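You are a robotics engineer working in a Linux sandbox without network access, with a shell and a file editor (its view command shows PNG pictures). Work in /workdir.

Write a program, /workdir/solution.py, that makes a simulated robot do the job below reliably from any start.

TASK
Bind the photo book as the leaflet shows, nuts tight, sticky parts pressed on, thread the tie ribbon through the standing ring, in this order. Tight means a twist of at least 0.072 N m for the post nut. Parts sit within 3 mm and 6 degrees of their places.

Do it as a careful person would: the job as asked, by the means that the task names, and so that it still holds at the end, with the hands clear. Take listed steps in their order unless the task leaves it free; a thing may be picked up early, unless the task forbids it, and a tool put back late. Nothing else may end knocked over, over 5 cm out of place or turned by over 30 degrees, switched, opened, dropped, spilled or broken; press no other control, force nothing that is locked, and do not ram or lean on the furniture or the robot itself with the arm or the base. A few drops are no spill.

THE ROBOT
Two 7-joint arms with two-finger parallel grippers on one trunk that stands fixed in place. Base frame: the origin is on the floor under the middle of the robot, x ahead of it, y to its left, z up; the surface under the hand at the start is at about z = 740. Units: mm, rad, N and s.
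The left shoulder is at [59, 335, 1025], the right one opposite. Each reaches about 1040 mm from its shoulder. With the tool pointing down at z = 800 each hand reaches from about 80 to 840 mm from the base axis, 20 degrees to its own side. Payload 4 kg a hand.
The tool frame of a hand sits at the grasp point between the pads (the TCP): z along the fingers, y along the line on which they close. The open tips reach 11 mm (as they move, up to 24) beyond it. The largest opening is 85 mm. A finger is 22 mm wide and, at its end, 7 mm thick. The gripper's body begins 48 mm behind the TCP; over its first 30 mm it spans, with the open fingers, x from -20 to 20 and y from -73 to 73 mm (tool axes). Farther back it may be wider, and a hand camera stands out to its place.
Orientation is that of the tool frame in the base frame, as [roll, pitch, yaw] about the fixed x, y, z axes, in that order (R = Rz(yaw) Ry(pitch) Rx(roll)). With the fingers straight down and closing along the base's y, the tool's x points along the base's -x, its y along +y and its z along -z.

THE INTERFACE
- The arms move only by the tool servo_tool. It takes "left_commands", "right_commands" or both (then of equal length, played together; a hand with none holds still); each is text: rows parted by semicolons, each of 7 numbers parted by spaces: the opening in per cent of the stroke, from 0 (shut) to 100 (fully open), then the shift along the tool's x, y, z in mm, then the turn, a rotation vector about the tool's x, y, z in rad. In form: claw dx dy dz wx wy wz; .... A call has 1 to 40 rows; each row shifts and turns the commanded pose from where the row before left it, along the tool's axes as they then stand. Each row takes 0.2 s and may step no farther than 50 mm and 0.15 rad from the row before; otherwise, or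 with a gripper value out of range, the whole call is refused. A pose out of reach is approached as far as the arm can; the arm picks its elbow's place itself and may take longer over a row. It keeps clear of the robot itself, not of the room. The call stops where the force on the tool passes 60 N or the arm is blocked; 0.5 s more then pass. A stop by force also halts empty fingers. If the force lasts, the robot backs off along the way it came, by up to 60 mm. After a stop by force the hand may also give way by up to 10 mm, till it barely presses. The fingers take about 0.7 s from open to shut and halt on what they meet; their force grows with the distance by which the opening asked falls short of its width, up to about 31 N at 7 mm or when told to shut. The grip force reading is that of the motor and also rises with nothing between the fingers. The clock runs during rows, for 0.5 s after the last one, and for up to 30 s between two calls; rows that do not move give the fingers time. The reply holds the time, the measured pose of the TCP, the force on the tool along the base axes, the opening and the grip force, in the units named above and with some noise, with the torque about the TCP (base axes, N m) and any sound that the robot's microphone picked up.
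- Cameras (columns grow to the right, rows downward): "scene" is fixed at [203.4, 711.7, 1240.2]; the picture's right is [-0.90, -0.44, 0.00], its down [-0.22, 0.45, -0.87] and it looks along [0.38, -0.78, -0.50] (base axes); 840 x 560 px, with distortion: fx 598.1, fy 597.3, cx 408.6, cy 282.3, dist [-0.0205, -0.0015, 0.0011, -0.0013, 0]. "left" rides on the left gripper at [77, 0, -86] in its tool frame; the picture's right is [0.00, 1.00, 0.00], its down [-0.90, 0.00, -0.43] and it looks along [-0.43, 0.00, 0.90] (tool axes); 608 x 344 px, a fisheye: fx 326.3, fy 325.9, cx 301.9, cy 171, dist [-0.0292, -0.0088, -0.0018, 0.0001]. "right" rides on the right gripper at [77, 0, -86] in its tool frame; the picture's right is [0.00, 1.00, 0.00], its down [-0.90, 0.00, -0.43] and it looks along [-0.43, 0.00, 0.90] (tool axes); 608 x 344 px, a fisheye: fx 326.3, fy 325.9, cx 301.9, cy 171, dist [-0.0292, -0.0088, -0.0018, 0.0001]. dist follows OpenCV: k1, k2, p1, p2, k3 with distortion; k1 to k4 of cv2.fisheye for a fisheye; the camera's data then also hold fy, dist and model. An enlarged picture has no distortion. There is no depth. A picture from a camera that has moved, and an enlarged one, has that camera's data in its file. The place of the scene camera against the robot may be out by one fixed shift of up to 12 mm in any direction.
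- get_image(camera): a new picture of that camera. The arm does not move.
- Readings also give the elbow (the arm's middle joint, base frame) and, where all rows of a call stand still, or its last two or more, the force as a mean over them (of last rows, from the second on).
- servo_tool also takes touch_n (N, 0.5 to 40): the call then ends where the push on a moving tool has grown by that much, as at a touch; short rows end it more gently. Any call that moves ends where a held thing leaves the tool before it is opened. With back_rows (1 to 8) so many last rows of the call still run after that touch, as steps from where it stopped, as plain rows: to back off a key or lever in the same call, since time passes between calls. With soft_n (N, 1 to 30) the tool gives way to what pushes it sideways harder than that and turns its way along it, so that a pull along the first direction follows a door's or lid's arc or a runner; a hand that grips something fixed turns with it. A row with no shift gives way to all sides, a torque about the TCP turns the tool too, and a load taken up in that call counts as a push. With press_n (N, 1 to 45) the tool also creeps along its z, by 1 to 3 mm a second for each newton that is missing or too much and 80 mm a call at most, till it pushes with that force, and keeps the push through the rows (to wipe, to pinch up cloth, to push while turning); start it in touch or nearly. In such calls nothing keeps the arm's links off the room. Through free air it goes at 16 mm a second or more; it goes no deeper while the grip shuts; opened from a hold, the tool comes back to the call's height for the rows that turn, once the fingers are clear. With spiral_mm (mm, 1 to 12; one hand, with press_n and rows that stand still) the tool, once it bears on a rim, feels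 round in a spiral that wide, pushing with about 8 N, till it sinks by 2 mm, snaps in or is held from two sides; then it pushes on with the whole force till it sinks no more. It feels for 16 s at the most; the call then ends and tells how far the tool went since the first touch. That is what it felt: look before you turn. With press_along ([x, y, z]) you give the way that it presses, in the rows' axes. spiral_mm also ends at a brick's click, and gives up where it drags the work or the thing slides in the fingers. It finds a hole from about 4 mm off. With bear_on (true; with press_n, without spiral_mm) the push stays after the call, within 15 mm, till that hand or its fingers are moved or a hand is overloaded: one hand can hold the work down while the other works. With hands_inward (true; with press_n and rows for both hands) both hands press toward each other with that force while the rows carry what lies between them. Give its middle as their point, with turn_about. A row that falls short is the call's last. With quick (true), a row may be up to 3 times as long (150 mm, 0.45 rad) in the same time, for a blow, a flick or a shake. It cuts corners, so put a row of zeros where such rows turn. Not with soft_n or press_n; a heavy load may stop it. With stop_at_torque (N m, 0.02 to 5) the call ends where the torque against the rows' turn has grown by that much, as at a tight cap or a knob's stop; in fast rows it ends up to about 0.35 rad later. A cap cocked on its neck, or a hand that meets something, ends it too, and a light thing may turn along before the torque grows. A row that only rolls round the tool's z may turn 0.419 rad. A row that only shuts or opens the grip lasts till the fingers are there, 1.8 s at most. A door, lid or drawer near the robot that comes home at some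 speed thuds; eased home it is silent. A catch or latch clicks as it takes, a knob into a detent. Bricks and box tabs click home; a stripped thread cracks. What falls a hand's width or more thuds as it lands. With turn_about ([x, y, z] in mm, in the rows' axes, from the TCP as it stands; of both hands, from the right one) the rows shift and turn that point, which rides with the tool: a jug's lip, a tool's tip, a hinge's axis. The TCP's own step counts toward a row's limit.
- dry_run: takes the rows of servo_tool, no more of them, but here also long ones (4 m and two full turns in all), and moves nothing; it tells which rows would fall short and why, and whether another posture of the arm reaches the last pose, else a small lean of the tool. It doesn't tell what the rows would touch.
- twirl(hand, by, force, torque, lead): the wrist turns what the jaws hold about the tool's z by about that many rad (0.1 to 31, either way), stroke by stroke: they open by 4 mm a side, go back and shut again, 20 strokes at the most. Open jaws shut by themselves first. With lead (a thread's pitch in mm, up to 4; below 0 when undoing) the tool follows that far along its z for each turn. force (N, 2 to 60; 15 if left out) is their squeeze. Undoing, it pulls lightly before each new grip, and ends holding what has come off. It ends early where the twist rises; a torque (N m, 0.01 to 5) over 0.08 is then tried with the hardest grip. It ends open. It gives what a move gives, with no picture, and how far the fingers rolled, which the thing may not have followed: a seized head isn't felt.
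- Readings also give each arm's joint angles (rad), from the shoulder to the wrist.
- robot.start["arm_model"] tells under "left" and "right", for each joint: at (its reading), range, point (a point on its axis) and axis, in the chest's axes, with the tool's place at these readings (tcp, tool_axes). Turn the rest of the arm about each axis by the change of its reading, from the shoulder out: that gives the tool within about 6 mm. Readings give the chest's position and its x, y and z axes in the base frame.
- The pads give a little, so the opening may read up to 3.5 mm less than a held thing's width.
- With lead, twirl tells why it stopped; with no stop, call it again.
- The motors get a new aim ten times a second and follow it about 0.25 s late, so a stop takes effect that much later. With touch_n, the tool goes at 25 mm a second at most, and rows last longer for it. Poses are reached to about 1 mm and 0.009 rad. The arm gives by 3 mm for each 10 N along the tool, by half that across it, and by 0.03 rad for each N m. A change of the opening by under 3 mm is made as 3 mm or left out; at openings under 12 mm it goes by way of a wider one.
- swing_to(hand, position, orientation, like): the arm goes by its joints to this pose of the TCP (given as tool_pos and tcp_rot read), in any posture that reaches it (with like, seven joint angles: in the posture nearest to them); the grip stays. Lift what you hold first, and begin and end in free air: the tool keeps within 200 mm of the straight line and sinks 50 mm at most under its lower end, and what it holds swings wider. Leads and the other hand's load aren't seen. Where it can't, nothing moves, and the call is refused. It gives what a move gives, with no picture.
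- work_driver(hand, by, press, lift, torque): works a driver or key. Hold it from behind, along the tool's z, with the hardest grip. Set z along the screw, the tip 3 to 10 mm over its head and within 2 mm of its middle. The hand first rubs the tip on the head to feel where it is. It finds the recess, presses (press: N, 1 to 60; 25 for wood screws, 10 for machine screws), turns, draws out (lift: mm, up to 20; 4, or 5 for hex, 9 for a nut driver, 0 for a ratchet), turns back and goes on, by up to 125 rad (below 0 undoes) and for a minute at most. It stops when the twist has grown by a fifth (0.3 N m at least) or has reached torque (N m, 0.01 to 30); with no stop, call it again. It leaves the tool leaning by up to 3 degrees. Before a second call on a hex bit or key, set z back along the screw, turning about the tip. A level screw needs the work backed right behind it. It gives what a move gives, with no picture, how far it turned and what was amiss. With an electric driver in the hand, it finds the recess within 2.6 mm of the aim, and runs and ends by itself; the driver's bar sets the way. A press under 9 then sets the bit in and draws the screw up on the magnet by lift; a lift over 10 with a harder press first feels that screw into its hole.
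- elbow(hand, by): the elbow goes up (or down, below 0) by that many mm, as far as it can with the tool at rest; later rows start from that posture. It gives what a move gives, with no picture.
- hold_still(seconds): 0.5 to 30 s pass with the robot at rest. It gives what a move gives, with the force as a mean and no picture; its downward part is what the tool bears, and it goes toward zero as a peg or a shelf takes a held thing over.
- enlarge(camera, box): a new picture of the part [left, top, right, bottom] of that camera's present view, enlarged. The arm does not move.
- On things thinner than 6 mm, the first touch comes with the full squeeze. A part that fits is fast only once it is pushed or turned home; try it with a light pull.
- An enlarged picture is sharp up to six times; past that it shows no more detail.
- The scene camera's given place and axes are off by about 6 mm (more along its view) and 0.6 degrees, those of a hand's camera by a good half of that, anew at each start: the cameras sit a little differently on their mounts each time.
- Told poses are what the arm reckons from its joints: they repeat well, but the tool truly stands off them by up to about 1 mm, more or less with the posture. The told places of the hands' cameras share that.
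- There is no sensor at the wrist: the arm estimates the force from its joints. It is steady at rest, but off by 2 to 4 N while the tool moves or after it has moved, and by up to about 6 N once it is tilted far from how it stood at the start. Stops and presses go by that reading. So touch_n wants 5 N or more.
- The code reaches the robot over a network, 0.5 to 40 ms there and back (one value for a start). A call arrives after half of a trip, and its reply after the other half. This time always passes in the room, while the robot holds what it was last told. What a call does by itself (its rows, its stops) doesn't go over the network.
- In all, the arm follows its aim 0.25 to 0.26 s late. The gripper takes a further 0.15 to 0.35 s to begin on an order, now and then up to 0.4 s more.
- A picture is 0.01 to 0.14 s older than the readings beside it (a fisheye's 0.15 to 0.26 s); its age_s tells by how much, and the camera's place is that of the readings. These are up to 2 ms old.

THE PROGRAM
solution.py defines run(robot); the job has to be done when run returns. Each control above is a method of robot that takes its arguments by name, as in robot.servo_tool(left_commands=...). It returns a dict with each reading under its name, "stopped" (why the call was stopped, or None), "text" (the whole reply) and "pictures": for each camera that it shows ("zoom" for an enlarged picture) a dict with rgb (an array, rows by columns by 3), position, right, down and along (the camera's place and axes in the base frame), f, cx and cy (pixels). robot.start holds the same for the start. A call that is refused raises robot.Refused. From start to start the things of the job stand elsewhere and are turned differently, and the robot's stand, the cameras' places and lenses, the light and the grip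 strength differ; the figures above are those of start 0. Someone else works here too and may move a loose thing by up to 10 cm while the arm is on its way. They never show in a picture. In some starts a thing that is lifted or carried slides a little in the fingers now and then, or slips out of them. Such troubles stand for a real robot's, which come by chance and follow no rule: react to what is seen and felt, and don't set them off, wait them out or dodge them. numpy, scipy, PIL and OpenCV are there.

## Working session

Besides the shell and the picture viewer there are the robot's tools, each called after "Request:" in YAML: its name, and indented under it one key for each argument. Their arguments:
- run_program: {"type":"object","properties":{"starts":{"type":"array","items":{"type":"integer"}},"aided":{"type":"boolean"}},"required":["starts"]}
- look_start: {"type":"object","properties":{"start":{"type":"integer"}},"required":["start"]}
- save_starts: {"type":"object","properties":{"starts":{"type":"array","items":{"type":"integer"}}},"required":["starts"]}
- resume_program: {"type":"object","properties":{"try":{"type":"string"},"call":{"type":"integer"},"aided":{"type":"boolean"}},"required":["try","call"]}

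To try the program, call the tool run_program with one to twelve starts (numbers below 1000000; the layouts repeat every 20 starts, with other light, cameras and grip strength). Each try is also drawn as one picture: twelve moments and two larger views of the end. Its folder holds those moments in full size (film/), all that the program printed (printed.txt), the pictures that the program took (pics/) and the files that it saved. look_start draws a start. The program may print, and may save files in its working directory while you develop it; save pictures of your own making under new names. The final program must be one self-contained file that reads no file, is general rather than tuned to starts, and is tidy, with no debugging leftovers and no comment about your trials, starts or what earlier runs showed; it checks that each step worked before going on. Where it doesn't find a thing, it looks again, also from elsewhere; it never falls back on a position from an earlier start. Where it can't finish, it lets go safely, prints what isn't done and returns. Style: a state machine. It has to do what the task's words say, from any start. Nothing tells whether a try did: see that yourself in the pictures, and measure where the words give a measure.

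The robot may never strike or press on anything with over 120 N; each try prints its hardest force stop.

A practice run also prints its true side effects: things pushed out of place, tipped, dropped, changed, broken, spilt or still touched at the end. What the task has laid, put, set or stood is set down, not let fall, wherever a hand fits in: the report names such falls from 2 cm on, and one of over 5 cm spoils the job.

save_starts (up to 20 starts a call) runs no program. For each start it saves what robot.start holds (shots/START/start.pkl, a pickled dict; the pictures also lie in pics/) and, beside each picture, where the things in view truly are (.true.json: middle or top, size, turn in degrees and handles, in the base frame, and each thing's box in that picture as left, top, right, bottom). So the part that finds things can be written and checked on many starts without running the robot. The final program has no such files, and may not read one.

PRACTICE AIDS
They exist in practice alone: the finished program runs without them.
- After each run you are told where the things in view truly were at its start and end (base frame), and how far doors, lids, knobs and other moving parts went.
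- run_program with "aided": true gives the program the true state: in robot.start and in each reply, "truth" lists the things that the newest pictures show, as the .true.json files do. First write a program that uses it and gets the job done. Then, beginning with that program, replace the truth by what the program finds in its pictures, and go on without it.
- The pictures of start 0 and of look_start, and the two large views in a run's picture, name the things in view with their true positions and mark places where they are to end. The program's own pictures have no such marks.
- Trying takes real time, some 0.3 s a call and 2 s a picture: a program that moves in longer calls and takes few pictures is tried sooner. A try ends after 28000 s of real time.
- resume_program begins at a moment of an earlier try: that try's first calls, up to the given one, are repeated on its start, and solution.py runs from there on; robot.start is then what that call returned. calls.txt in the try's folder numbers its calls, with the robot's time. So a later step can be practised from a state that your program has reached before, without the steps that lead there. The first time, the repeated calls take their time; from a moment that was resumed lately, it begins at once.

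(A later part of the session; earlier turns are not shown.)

```bash
cd /workdir; cat src/a_geometry.py src/b_robot.py
```

```text
"""Binds the photo book as its leaflet shows and threads the tie ribbon through the standing ring.

Lengths are in mm, angles in rad and forces in N. A pose is a 4 x 4 matrix in the base frame.
"""
import dataclasses
import enum
import functools
import itertools
import math
from typing import Callable, NamedTuple

import cv2
import numpy as np
from scipy import ndimage, optimize, spatial
from scipy.sparse import csgraph
from scipy.spatial.transform import Rotation

TABLE = 740.0
UP = np.array([0.0, 0.0, 1.0])


# ---------------------------------------------------------------- poses

def unit(vector):
    return vector / np.linalg.norm(vector, axis=-1, keepdims=True)


def pose_of(axes, origin):
    pose = np.eye(4)
    pose[:3, :3], pose[:3, 3] = axes, origin
    return pose


def shift(x, y, z):
    return pose_of(np.eye(3), (x, y, z))


def turn(x, y, z):
    return pose_of(Rotation.from_rotvec((x, y, z)).as_matrix(), 0)


def nudge(six):
    """The pose for a shift and a rotation vector."""
    return pose_of(Rotation.from_rotvec(six[3:]).as_matrix(), six[:3])


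def level(x, y, z, yaw=0.0):
    return shift(x, y, z) @ turn(0, 0, yaw)


def inverse(pose):
    return pose_of(pose[:3, :3].T, -pose[:3, :3].T @ pose[:3, 3])


def apply(pose, points):
    return np.asarray(points, float) @ pose[:3, :3].T + pose[:3, 3]


def place(pose):
    return pose[:3, 3].copy()


def heading(pose):
    return math.atan2(pose[1, 0], pose[0, 0])


def tilt(pose):
    return math.acos(np.clip(pose[2, 2], -1, 1))


def levelled(pose):
    return level(*place(pose), heading(pose))


def raised(pose, by):
    return shift(0, 0, by) @ pose


def swung(pose, pivot, rotation):
    """A pose turned about a point by a rotation vector in the base axes."""
    return shift(*pivot) @ turn(*rotation) @ shift(*-np.asarray(pivot)) @ pose


def wrap(angle, period=2 * math.pi):
    return (angle + period / 2) % period - period / 2


def gap(a, b):
    """The level distance between two points."""
    return math.hypot(a[0] - b[0], a[1] - b[1])


def rotation_between(start, end):
    """The rotation vector, in the base axes, that turns one pose into another."""
    return Rotation.from_matrix(end[:3, :3] @ start[:3, :3].T).as_rotvec()


def variations(pose, **ranges):
    """All the poses that differ from one by the given shifts (x, y, z) and turns (roll, pitch, yaw)."""
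    axes = [ranges.get(name, [0.0]) for name in ("x", "y", "z", "roll", "pitch", "yaw")]
    steps = np.stack(np.meshgrid(*axes, indexing="ij"), -1).reshape(-1, 6)
    poses = np.tile(np.eye(4), (len(steps), 1, 1))
    poses[:, :3, :3], poses[:, :3, 3] = Rotation.from_rotvec(steps[:, 3:]).as_matrix(), steps[:, :3]
    return pose @ poses


def span(half, step):
    return step * np.arange(-round(half / step), round(half / step) + 1)


def around(count):
    """Evenly spread level directions."""
    angles = np.linspace(0, 2 * math.pi, count, endpoint=False)
    return np.stack([np.cos(angles), np.sin(angles), np.zeros(count)], 1)


def lattice(x=0.0, y=0.0, z=0.0):
    """The points with all combinations of the given coordinates."""
    return np.stack(np.meshgrid(x, y, z, indexing="ij"), -1).reshape(-1, 3).astype(float)


def grid_on(plane, half, step):
    """A square grid of points in the x-y plane of a pose."""
    ticks = span(half, step)
    return apply(plane, lattice(ticks, ticks)).reshape(len(ticks), len(ticks), 3)


# ---------------------------------------------------------------- arms and cameras

FINGERS_DOWN = turn(0, math.pi, 0)
CAMERA = shift(77, 0, -86) @ turn(0, -math.atan2(0.43, 0.90), 0) @ turn(0, 0, math.pi / 2)
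FISHEYE_SIZE = np.array([608, 344])
FISHEYE_FOCUS = 326.0
FULL_OPENING = 85.0
UPPER_ARM, FOREARM, WRIST_BEHIND_TOOL = 420.8, 314.3, 310.0
EASY_REACH, UTMOST_REACH = 715.0, 728.0
TRAVEL_HEIGHT = 920.0
WALL_CLEARANCE = 85.0


class Trouble(Exception):
    """A step has not worked."""


class OutOfSight(Trouble):
    """The arm cannot bring its camera to bear on a place."""


def tip_reach(width):
    """How far the finger tips reach beyond the tool's origin at an opening."""
    return math.sqrt(57.15 ** 2 - (width / 2 - 5.87) ** 2) - 32.84


def pinch(point, yaw, width, lean=0.0):
    """The tool pose with a point midway between the finger tips.

    At yaw 0 the jaws close along y and the camera is on the -x side. A lean turns the tool about
    the closing line, and a positive one lifts the camera.
    """
    return level(*point, yaw) @ FINGERS_DOWN @ turn(0, lean, 0) @ shift(0, 0, -tip_reach(width))


def lean_of(tool):
    """The rotation vector that makes the fingers of a tool pose point straight down."""
    axis = np.cross(tool[:3, 2], -UP)
    return axis * (math.pi - tilt(tool)) / (np.linalg.norm(axis) + 1e-9)


def plumb(tool):
    return swung(tool, place(tool), lean_of(tool))


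def chroma(rgb):
    """The logarithms of red over green and of blue over green, which shade and exposure leave alone."""
    logs = np.log(rgb + 8)
    return logs[..., [0, 2]] - logs[..., [1]]


class Tint(NamedTuple):
    """A range of chroma, counted from that of the grey table, with the least light and yellowness."""

    red: tuple
    blue: tuple
    light: float = 0.0
    yellow: float = -9.0


class View:
    """An enlarged picture of a hand camera, with the means to relate it to the room."""

    def __init__(self, picture, arm, middle, radius):
        self.rgb = picture["rgb"].astype(np.float32)
        self.middle, self.radius = np.array(middle), radius
        self.centre = np.array([picture["cx"], picture["cy"]])
        self.told_focus = picture["f"]
        left, _, right = np.linalg.svd(np.array([picture["right"], picture["down"], picture["along"]]).T)
        self.told = pose_of(left @ right, picture["position"])
        self.arm, self.masks = arm, {}

    @property
    def pose(self):
        return self.told @ self.arm.mount

    @property
    def focus(self):
        return self.told_focus * self.arm.zoom

    @property
    def eye(self):
        return place(self.pose)

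    def tints(self):
        smooth = cv2.GaussianBlur(self.rgb, (0, 0), 1.0)
        shades, light = chroma(smooth), smooth[..., 1] / np.percentile(smooth[::8, ::8, 1], 90)
        return np.dstack([shades, light, -shades.sum(2)]).astype(np.float32)

    def mask(self, tint):
        if tint not in self.masks:
            low, high = np.array([tint.red, tint.blue]).T + self.arm.grey
            least = np.r_[low, tint.light, tint.yellow - self.arm.grey.sum()]
            self.masks[tint] = cv2.inRange(self.tints, least, np.r_[high, 99, 99]).astype(np.float32) / 255
        return self.masks[tint]

    def share(self, tint, points):
        """How many of the points show in a tint."""
        return self.sample(points[None], self.mask(tint)).mean()

    def project(self, points):
        local = apply(inverse(self.pose), points)
        return local[..., :2] / np.maximum(local[..., 2:], 1.0) * self.focus + self.centre

    def shows(self, points, margin=2):
        pixels = self.project(points)
        return ((pixels > margin) & (pixels < np.array(self.rgb.shape[1::-1]) - margin)).all(-1)

    def sample(self, points, layer=None):
        """The picture's colours, or the values of a layer of its size, at a grid of points."""
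        pixels = self.project(points).astype(np.float32)
        return cv2.remap(self.rgb if layer is None else layer, pixels[..., 0], pixels[..., 1], cv2.INTER_LINEAR)

    def rays(self, pixels):
        flat = (np.asarray(pixels, float) - self.centre) / self.focus
        return unit(np.concatenate([flat, np.ones_like(flat[..., :1])], -1)) @ self.pose[:3, :3].T

    def on_plane(self, pixels, z):
        rays = self.rays(pixels)
        return self.eye + rays * ((z - self.eye[2]) / rays[..., 2:])


class Chain:
    """The joints of an arm."""

    def __init__(self, model, chest):
        self.at, self.axes = np.array(model["at"]), np.array(model["axis"])
        self.points = np.array(model["point"]) + chest
        self.home = pose_of(np.array(model["tool_axes"]).T, np.array(model["tcp"]) + chest)
        self.limits = np.array(model["range"]).T + [[0.15], [-0.12]]
        self.shoulder = self.points[1]

    def forward(self, angles):
        """The tool's pose and the places of the joints."""
        pose, joints = np.eye(4), []
        for point, axis, angle in zip(self.points, self.axes, angles - self.at):
            axes = cv2.Rodrigues(axis * angle)[0]
            pose = pose @ pose_of(axes, point - axes @ point)
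            joints.append(apply(pose, point))
        return pose @ self.home, np.array(joints)

    def reach(self, pose):
        """How far the wrist is from the shoulder."""
        return np.linalg.norm(apply(pose, (0, 0, -WRIST_BEHIND_TOOL)) - self.shoulder)

    def solve(self, target):
        """Joint angles for a tool pose, with the elbow as high as it can be, or None."""
        def misses(angles):
            pose, excess = self.forward(angles)[0], angles - np.clip(angles, *self.limits)
            return np.r_[angles[2], place(pose) - place(target), 100 * (pose - target)[:3, :3].ravel(), 100 * excess]

        wrist = apply(target, (0, 0, -WRIST_BEHIND_TOOL)) - self.shoulder
        bearing = math.atan2(wrist[1], wrist[0]) * self.axes[0, 2]
        bend = math.acos(np.clip((wrist @ wrist - UPPER_ARM ** 2 - FOREARM ** 2) / (2 * UPPER_ARM * FOREARM), -1, 0.98))
        lift = math.acos(unit(wrist)[2]) - math.atan2(FOREARM * math.sin(bend), UPPER_ARM + FOREARM * math.cos(bend))
        guesses = [np.array([bearing, lift, 0, bend, twist, 1.0, roll])
                   for twist in (-2.2, -1.1, 0, 1.1, 2.2) for roll in (-2.4, -0.8, 0.8, 2.4)]
        for guess in sorted(guesses, key=lambda angles: np.linalg.norm(misses(angles)))[:3]:
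            found = optimize.least_squares(misses, guess, method="lm", max_nfev=200, ftol=1e-4, x_scale=1.0)
            if np.linalg.norm(found.fun[1:]) < 0.5 and abs(found.x[2]) < 0.9:
                return found.x
        return None


class Link:
    """The robot together with its latest readings."""

    def __init__(self, robot):
        self.robot, self.readings = robot, robot.start

    def call(self, control, **arguments):
        try:
            reply = getattr(self.robot, control)(**arguments)
        except self.robot.Refused as refusal:
            raise Trouble(f"{control} was refused: {refusal}") from refusal
        if "left_tool_pos" in reply:
            self.readings = reply
        return reply


class Arm:
    """One arm with its gripper and its camera."""

    def __init__(self, link, side):
        self.link, self.side = link, side
        self.sign = 1 if side == "left" else -1
        self.opening = FULL_OPENING
        self.mount, self.zoom, self.grey = np.eye(4), 1.0, np.zeros(2)
        self.aim, self.averaged = None, 0
        self.chain = Chain(link.readings["arm_model"][side], link.readings["chest position"])
        self.wall = -math.inf

    def reading(self, name):
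        return self.link.readings[f"{self.side}_{name}"]

    @property
    def pose(self):
        return pose_of(Rotation.from_euler("xyz", self.reading("tcp_rot")).as_matrix(), self.reading("tool_pos"))

    @property
    def width(self):
        return self.reading("gripper_width")

    def posture(self, pose):
        """Joint angles for a tool pose that keep the arm off the wall on the right, or None."""
        angles = self.chain.solve(pose) if self.chain.reach(pose) < UPPER_ARM + FOREARM else None
        if angles is None or self.chain.forward(angles)[1][:, 1].min() < self.wall + WALL_CLEARANCE:
            return None
        return angles

    def overhead(self, pose, height=TRAVEL_HEIGHT, reach=EASY_REACH):
        """A pose raised to a height, and drawn toward the shoulder if it is hard to reach there."""
        pose = raised(pose, max(0, height - pose[2, 3]))
        inward = unit((self.chain.shoulder - place(pose)) * (1, 1, 0))
        while self.chain.reach(pose) > reach:
            pose = shift(*(3 * inward)) @ pose
        return pose

    def eased(self, pose, pivot, most=0.11, reach=EASY_REACH):
        """A pose tilted about a point toward the shoulder, if it is hard to reach as it is."""
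        axis = unit(np.cross(UP, self.chain.shoulder - pivot))
        choices = [swung(pose, pivot, angle * axis) for angle in np.linspace(0, most, 12)]
        return next((choice for choice in choices if self.chain.reach(choice) <= reach), choices[-1])

    def can_work(self, *poses):
        """Whether the arm can come down to the first of the poses and take up all of them."""
        return all(self.posture(pose) is not None for pose in (*poses, self.overhead(poses[0])))

    def rows(self, targets, pace, swivel=0.14):
        """Rows that lead from the pose now aimed at straight through the targets."""
        rows, start = [], self.pose if self.aim is None else self.aim
        for target in targets:
            step, rotation = place(target) - place(start), start[:3, :3].T @ rotation_between(start, target)
            count = max(1, math.ceil(max(np.linalg.norm(step) / pace, np.linalg.norm(rotation) / swivel)))
            for done in range(count):
                axes = start[:3, :3] @ Rotation.from_rotvec(rotation * done / count).as_matrix()
                rows.append([*(axes.T @ step / count), *(rotation / count)])
            start = target
        return rows

    def commands(self, rows):
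        claw = 100 * self.opening / FULL_OPENING
        return {f"{self.side}_commands": ";".join(" ".join(f"{v:.4f}" for v in (claw, *row)) for row in rows)}

    def play(self, rows, **options):
        for first in range(0, len(rows), 40):
            reply = self.link.call("servo_tool", **self.commands(rows[first:first + 40]), **options)
            if reply["stopped"]:
                break
        return reply

    def go(self, *targets, pace=40.0, **options):
        """Moves through the targets and tells whether it got to the last one without a stop.

        Rows count from the pose that the arm aims at, which it misses by a little each time. So
        that aim is kept track of, and averaged with the readings.
        """
        stopped = self.play(self.rows(targets, pace) + [[0] * 6], **options)["stopped"]
        miss = np.r_[place(self.pose) - place(targets[-1]), rotation_between(targets[-1], self.pose)]
        if stopped or np.linalg.norm(miss[:3]) > 1.5:
            self.forget_aim()
        else:
            self.averaged = min(self.averaged + 1, 10)
            self.aim = shift(*place(targets[-1])) @ nudge(miss / self.averaged) @ pose_of(targets[-1][:3, :3], 0)
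        return not stopped

    def forget_aim(self):
        self.aim, self.averaged = None, 0

    def wait(self, rows=2, **options):
        return self.play([[0] * 6] * rows, **options)

    def move(self, *targets, pace=40.0):
        """Moves through free air."""
        if not self.go(*targets, pace=pace):
            raise Trouble(f"the {self.side} arm was stopped on its way")
        if np.linalg.norm(place(targets[-1]) - place(self.pose)) > 5:
            raise Trouble(f"the {self.side} arm does not reach its goal")

    def swing(self, pose):
        """Takes up the posture for a pose by way of the joints, unless the arm is nearly in it."""
        angles = self.posture(pose)
        if angles is None:
            raise Trouble(f"the {self.side} arm cannot take up a pose")
        change = abs(angles - self.reading("joint angles"))
        if change[2] > 0.3 or change.max() > 1.0 or np.linalg.norm(rotation_between(self.pose, pose)) > 0.6:
            self.forget_aim()
            self.link.call("swing_to", hand=self.side, position=list(place(pose)), like=list(angles),
                           orientation=list(Rotation.from_matrix(pose[:3, :3]).as_euler("xyz")))

    def travel(self, target, height=TRAVEL_HEIGHT):
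        """Goes up, swings over to above a pose, and comes down to it."""
        above = self.overhead(target, height)
        if self.pose[2, 3] < height - 5:
            self.move(self.overhead(self.pose, height))
        try:
            self.swing(above)
        except Trouble:
            for detour in (self.overhead(plumb(self.pose)), self.overhead(plumb(target)), above):
                self.swing(detour)
        self.move(above, target)

    def jaws(self, opening):
        self.opening = float(np.clip(opening, 0, FULL_OPENING))
        self.wait(1)
        self.wait(1)

    def viewpoint(self, point, distance, yaw, slope=math.pi / 2):
        """The tool pose from which the camera looks at a point, down the given slope."""
        return (level(*point, yaw) @ turn(0, slope + math.pi / 2, 0) @ turn(0, 0, math.pi / 2)
                @ shift(0, 0, -distance) @ inverse(CAMERA))

    def watch(self, point, radius, distance, yaw, slope=math.pi / 2):
        """Goes to look at a point with the jaws open, from the nearest side that the arm can get to.

        A view from straight above is tilted only if no other yaw gives one.
        """
        self.opening = FULL_OPENING
        swerves = np.radians([0, 20, -20, 45, -45, 70, -70, 100, -100, 140, -140, 180])
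        for most, swerve in itertools.product((0, 0.3) if slope == math.pi / 2 else (0.3,), swerves):
            pose = self.eased(self.viewpoint(point, distance, yaw + swerve, slope), point, most)
            if self.chain.reach(pose) <= EASY_REACH + 10 and self.can_work(pose):
                self.travel(pose)
                self.wait()
                return self.look(point, radius)
        raise OutOfSight(f"the {self.side} arm finds no place to look from")

    def look(self, point, radius):
        """An enlarged picture of what lies within a radius of a point."""
        local = apply(inverse(self.pose @ CAMERA @ self.mount), point)
        aside = np.linalg.norm(local[:2]) + 1e-9
        middle = FISHEYE_SIZE / 2 + FISHEYE_FOCUS * math.atan2(aside, local[2]) * local[:2] / aside
        half = np.clip(FISHEYE_FOCUS * math.atan2(radius, np.linalg.norm(local)), 45, FISHEYE_SIZE[1] / 2)
        middle = np.clip(middle, half, FISHEYE_SIZE - half)
        box = [int(v) for v in (*(middle - half), *(middle + half))]
        return View(self.link.call("enlarge", camera=self.side, box=box)["pictures"]["zoom"], self, point, radius)
```

```bash
cd /workdir; cat src/e_ribbon.py
```

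```text
# ---------------------------------------------------------------- the ribbon

RIBBON = Tint((-0.3, 0.06), (-9.0, -0.3))
FREE_END = 27.0
PAD_HALF_WIDTH = 11.0
RAMP_LENGTH = 35.0
PINCHING_LEANS = np.radians(np.arange(2, 25))
GIVING_LEANS = np.radians(np.arange(-12, 11))
LEAN_BETWEEN_HANDS = math.radians(42)


def corner_at(point, lean):
    """The tool pose with the lowest corner of the shut pads at a point, and the camera on the -x side."""
    return pinch(point, 0, 0, lean) @ shift(PAD_HALF_WIDTH, 0, 0)


def off_base(jig, points):
    """How far points lie outside the outline of the jig's base."""
    return (abs(apply(inverse(jig @ JIG_BASE), points)[..., :2]) - np.array(JIG_SIZE) / 2).max(-1)


def ribbon_grips(view, jig, free_length):
    """Where a ribbon that lies on the table, or runs up onto the jig's base, can be pinched.

    Returns the places near a clear end, with x pointing to it, and those on any straight stretch.
    """
    grid = grid_on(level(*view.middle[:2], TABLE), 1.1 * view.radius, 0.7)
    grid[..., 2] += (JIG_HEIGHT + JIG_FLOOR - TABLE) * np.clip(1 - off_base(jig, grid) / RAMP_LENGTH, 0, 1) ** 2
    points = grid[view.sample(grid, solid(view, RIBBON, 1, 1.5)) > 0.5]
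    if len(points) < 100:
        return [], []
    tree = spatial.cKDTree(points)
    paths = csgraph.dijkstra(tree.sparse_distance_matrix(tree, 1.7).tocsr(), indices=range(0, len(points), 4), limit=free_length + 14)

    def grip_at(point, way):
        grip = level(*point[:2], TABLE, math.atan2(way[1], way[0]))
        soles = apply(grip, lattice(np.arange(-22.5, 3, 3), span(15, 5)))
        return [grip] if off_base(jig, soles).min() > 1.5 and view.share(GREY, soles) + view.share(RIBBON, soles) > 0.6 else []

    ends, stretches = [], []
    lopsided = np.array([np.linalg.norm(point - points[path < 10].mean(0)) for point, path in zip(points[::4], paths)])
    for index in np.argsort(-lopsided):
        point, path = points[4 * index], paths[index]
        close = points[path < 10]
        if lopsided[index] < 0.5 and 100 < len(close) < 240 and index % 3 == 0:
            way = np.linalg.svd(close - close.mean(0), full_matrices=False)[2][0]
            stretches += grip_at(point, way * np.sign(-way @ jig[:3, 1]))
        beyond = 3 * point - 2 * close.mean(0)
        if lopsided[index] < 3.8 or not 45 < len(close) < 130 or not view.shows(beyond) or gap(beyond, view.middle) > 1.1 * view.radius:
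            continue
        before, held, behind = (points[abs(path - free_length - further) < 1.5] for further in (-6, 0, 12))
        if min(map(len, (before, held, behind))) < 10 or np.ptp(behind, axis=0).max() > 9:
            continue
        for grip in grip_at(held.mean(0), before.mean(0) - behind.mean(0)):
            x, y, _ = apply(inverse(grip), points).T
            strays = np.sum((abs(x + PAD_HALF_WIDTH) < PAD_HALF_WIDTH) & (abs(abs(y) - 10) < 3.5))
            if strays < 20 and all(gap(place(grip), place(end)) > 10 for end in ends):
                ends.append(grip)
    return ends, stretches


def on_ribbon(views, frame, points):
    """Those of the points of a frame that lie on the ribbon in all views."""
    for view in views:
        pixels_per_mm = view.focus / np.linalg.norm(view.middle - view.eye)
        mask = cv2.dilate(view.mask(RIBBON), disc(1.6 * pixels_per_mm))
        points = points[ndimage.map_coordinates(mask, view.project(apply(frame, points)).T[::-1], order=0) > 0.5]
    return points


class Threading:
    """One hand pushes the ribbon's end through the hoop from behind, and the other draws it on.

    A pinch on the flat table holds poorly, so the end is first laid over the edge of the jig's base,
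    where it rises off the table like a ramp. Places near the hoop are given in its frame, whose x
    points to the robot. The taker leans back so far that its camera looks through the hoop.
    """

    def __init__(self, giver, taker, jig, hoop):
        self.giver, self.taker, self.jig, self.hoop = giver, taker, jig, hoop
        self.ramp = jig @ JIG_BASE @ level(0, JIG_SIZE[1] / 2 + 10, TABLE - JIG_HEIGHT - JIG_FLOOR, -QUARTER)
        self.leans = [lean for lean in GIVING_LEANS if giver.chain.reach(self.giving((-30, 0, 8), lean)) < UTMOST_REACH]
        if not self.leans:
            raise Trouble("the standing ring is out of reach")

    def giving(self, point, lean):
        return self.hoop @ corner_at(point, lean)

    def taking(self, point, lean=math.radians(45)):
        return self.hoop @ pinch(point, math.pi, 0, -lean)

    def corner(self):
        return apply(inverse(self.hoop) @ self.giver.pose, (-PAD_HALF_WIDTH, 0, tip_reach(0)))

    def pinching(self, grip):
        """The giver's most upright pose for a grip on the table, or None."""
        poses = (grip @ corner_at((0, 0, 0), lean) for lean in PINCHING_LEANS)
        pose = next((pose for pose in poses if self.giver.chain.reach(raised(pose, 30)) < UTMOST_REACH - 2), None)
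        return pose if pose is not None and self.giver.can_work(pose) else None

    def pinch_up(self, target):
        giver = self.giver
        giver.opening = 15
        giver.travel(raised(target, 30))
        giver.approach(target, (20, 16))
        if not giver.go(raised(target, 4), pace=3, touch_n=7) or giver.lower(raised(target, -8), 5):
            raise Trouble("the fingers do not come down on the table at the ribbon")
        giver.wait(4, press_n=12)
        giver.opening = 0
        giver.wait(8, press_n=12)
        giver.forget_aim()
        giver.go(raised(target, 30), pace=6)

    def lay_down(self, target, height):
        giver = self.giver
        giver.move(raised(target, 32), pace=8)
        giver.go(raised(target, height), pace=4, touch_n=7)
        giver.release(16)

    def fetch(self):
        """Gets a firm hold near an end of the ribbon, after moving it about as often as that takes."""
        giver, local = self.giver, inverse(self.ramp)
        for count in range(12):
            further, (ahead, yaw) = (0, 3, -3)[count % 3], ((-45, 180), (-45, 160), (-70, 200), (-110, 180))[count % 4]
            view = giver.watch(apply(self.ramp, (ahead, 0, 0)), 100, 250, giver.sign * math.radians(yaw))
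            ends, stretches = ribbon_grips(view, self.jig, FREE_END)
            ends = [end for end in ends if abs(heading(local @ end)) < 1.7 and abs((local @ end)[1, 3]) < 55 and self.pinching(end) is not None]
            if ends:
                end = min(ends, key=lambda grip: gap(place(grip), place(self.ramp)) + 40 * abs(heading(local @ grip)))
                x, y, _ = place(local @ end)
                if abs(x) < 6 and abs(heading(local @ end)) < 0.45:
                    return self.pinch_up(self.pinching(end))
                self.pinch_up(self.pinching(end @ shift(-further, 0, 0)))
                self.lay_down(self.pinching(self.ramp @ shift(-further, np.clip(y, -20, 20), 0)), 13)
                continue
            stretches = [grip for grip in stretches if abs(heading(local @ grip)) < 1.2 and abs((local @ grip)[1, 3]) < 55]
            if stretches:
                grip = max(stretches, key=lambda pose: (local @ pose)[0, 3]) @ shift(-3 - further, 0, 0)
                x, y, _ = place(local @ grip)
                goals = (self.pinching(self.ramp @ shift(x - back, 0.5 * y, 0)) for back in range(70, 10, -10))
                target, goal = self.pinching(grip), next((pose for pose in goals if pose is not None), None)
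                if target is not None and goal is not None:
                    self.pinch_up(target)
                    self.lay_down(goal, 4)
        raise Trouble("no end of the ribbon can be got hold of")

    def bring(self):
        """Lifts the end to behind the hoop, and brings the taker up from its own side."""
        giver, taker = self.giver, self.taker
        behind = self.giving((-48, 0, 12), min(self.leans, key=lambda lean: abs(lean - 0.1)))
        giver.move(giver.overhead(giver.pose, behind[2, 3], UTMOST_REACH), giver.overhead(behind, 0, UTMOST_REACH), pace=12)
        taker.opening = 0
        taker.travel(self.taking((60, -taker.sign * 190, 55)))

    def survey(self, sides):
        """The points of the ribbon's free end, as the taker sees it from several sides."""
        taker, corner, views = self.taker, self.corner(), []
        for aside in sides:
            taker.move(self.taking((45, -taker.sign * aside, 40)))
            taker.wait()
            views.append(taker.look(apply(self.hoop, corner + (14, 0, 0)), 34))
        cone = lattice(np.arange(3, 42, 0.5), span(16, 0.5), np.arange(-28, 26, 0.5))
        cone = cone[(abs(cone[:, 1]) < 3 + 0.5 * cone[:, 0]) & (cone[:, 2] > -2 - 1.5 * cone[:, 0]) & (cone[:, 2] < 10 + cone[:, 0])]
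        return on_ribbon(views, self.hoop, corner + cone)

    def insert(self):
        """Levels the free end and pushes it through the hoop. Tells the giver's lean and where the end shows."""
        giver, corner = self.giver, self.corner()
        points = self.survey((130, 45, -50))
        lengths = np.linalg.norm(points - corner, axis=1)
        if len(points) < 200 or lengths.min() > 11 or not 18 < np.percentile(lengths, 98) < 40:
            raise Trouble("no free end of the right length shows at the fingers")
        root, tip = points[points[:, 0] < points[:, 0].min() + 3].mean(0), points[lengths > np.percentile(lengths, 98) - 2].mean(0)
        tool = inverse(self.hoop) @ giver.pose
        wanted = math.asin(-tool[0, 2]) + math.asin(unit(tip - root)[2])
        lean = min(self.leans, key=lambda choice: abs(choice - wanted))
        root, tip = apply(corner_at((0, 0, 0), lean) @ inverse(tool), (root, tip))
        ahead = np.array([-6, 0, 0]) - tip
        home = np.array([-3.2 - (9 + root[2]) * max(lean, 0), -root[1], max(0.5 - root[2], -6)])
        giver.move(self.giving(ahead - (6, 0, 0), lean), pace=6)
        giver.move(self.giving(ahead, lean), pace=2)
        if not giver.go(self.giving(ahead + (8, 0, 0), lean), self.giving(home, lean), pace=2, touch_n=6):
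            raise Trouble("the fingers meet something behind the standing ring")
        points = self.survey((-50, 130, 45))
        through = points[(points[:, 0] > 12) & (points[:, 0] < 17)]
        if len(through) < 30 or abs(through[:, 1].mean()) > 7:
            raise Trouble("the ribbon's end has not come through the standing ring")
        return lean, through.mean(0)

    def hand_over(self, lean, end):
        giver, taker = self.giver, self.taker
        lean = max(lean, 0) + LEAN_BETWEEN_HANDS
        tips = np.array([2.5 + PAD_HALF_WIDTH * math.cos(lean), np.clip(end[1], -3, 3), np.clip(end[2] - 2.5, -1.5, 6)])
        taker.opening = 22
        taker.move(self.taking(tips + (30, 0, 6), lean), pace=20)
        taker.move(self.taking(tips + (14, 0, 1), lean), pace=5)
        if not taker.go(self.taking(tips, lean), pace=2, touch_n=7):
            raise Trouble("the fingers meet something before the standing ring")
        taker.jaws(0)
        if taker.width > 1.2:
            raise Trouble("the fingers have shut on the standing ring")
        giver.jaws(18)
        giver.move(shift(*(-8 * self.hoop[:3, 0] + 12 * UP)) @ giver.pose, giver.overhead(giver.pose), pace=10)
        return lean

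    def draw(self, lean):
        """Draws about half of the ribbon through, and lays its end down on the jig's base."""
        taker, depth = self.taker, JIG_HEIGHT + JIG_FLOOR - self.hoop[2, 3]
        taker.move(self.taking((45, 0, 3), lean), pace=4)
        taker.move(self.taking((90, 0, 0), lean / 2), self.taking((125, 0, -15), 0), self.taking((118, 0, depth + 5), 0), pace=6)
        taker.release(16)

    def break_off(self):
        """Takes the taker away from the hoop, and has the giver lay down what it holds there."""
        giver, taker = self.giver, self.taker
        if gap(place(taker.pose), place(self.hoop)) < 180:
            taker.jaws(22)
            taker.go(shift(*(35 * self.hoop[:3, 0] + 25 * UP)) @ taker.pose, pace=8)
        if giver.opening == 0 and giver.pose[2, 3] > self.hoop[2, 3]:
            giver.go(shift(*((-45 - self.corner()[0]) * self.hoop[:3, 0])) @ giver.pose, pace=5)
            target = self.pinching(self.ramp)
            giver.go(giver.overhead(target, giver.pose[2, 3], UTMOST_REACH), pace=10)
            self.lay_down(target, 13)
```

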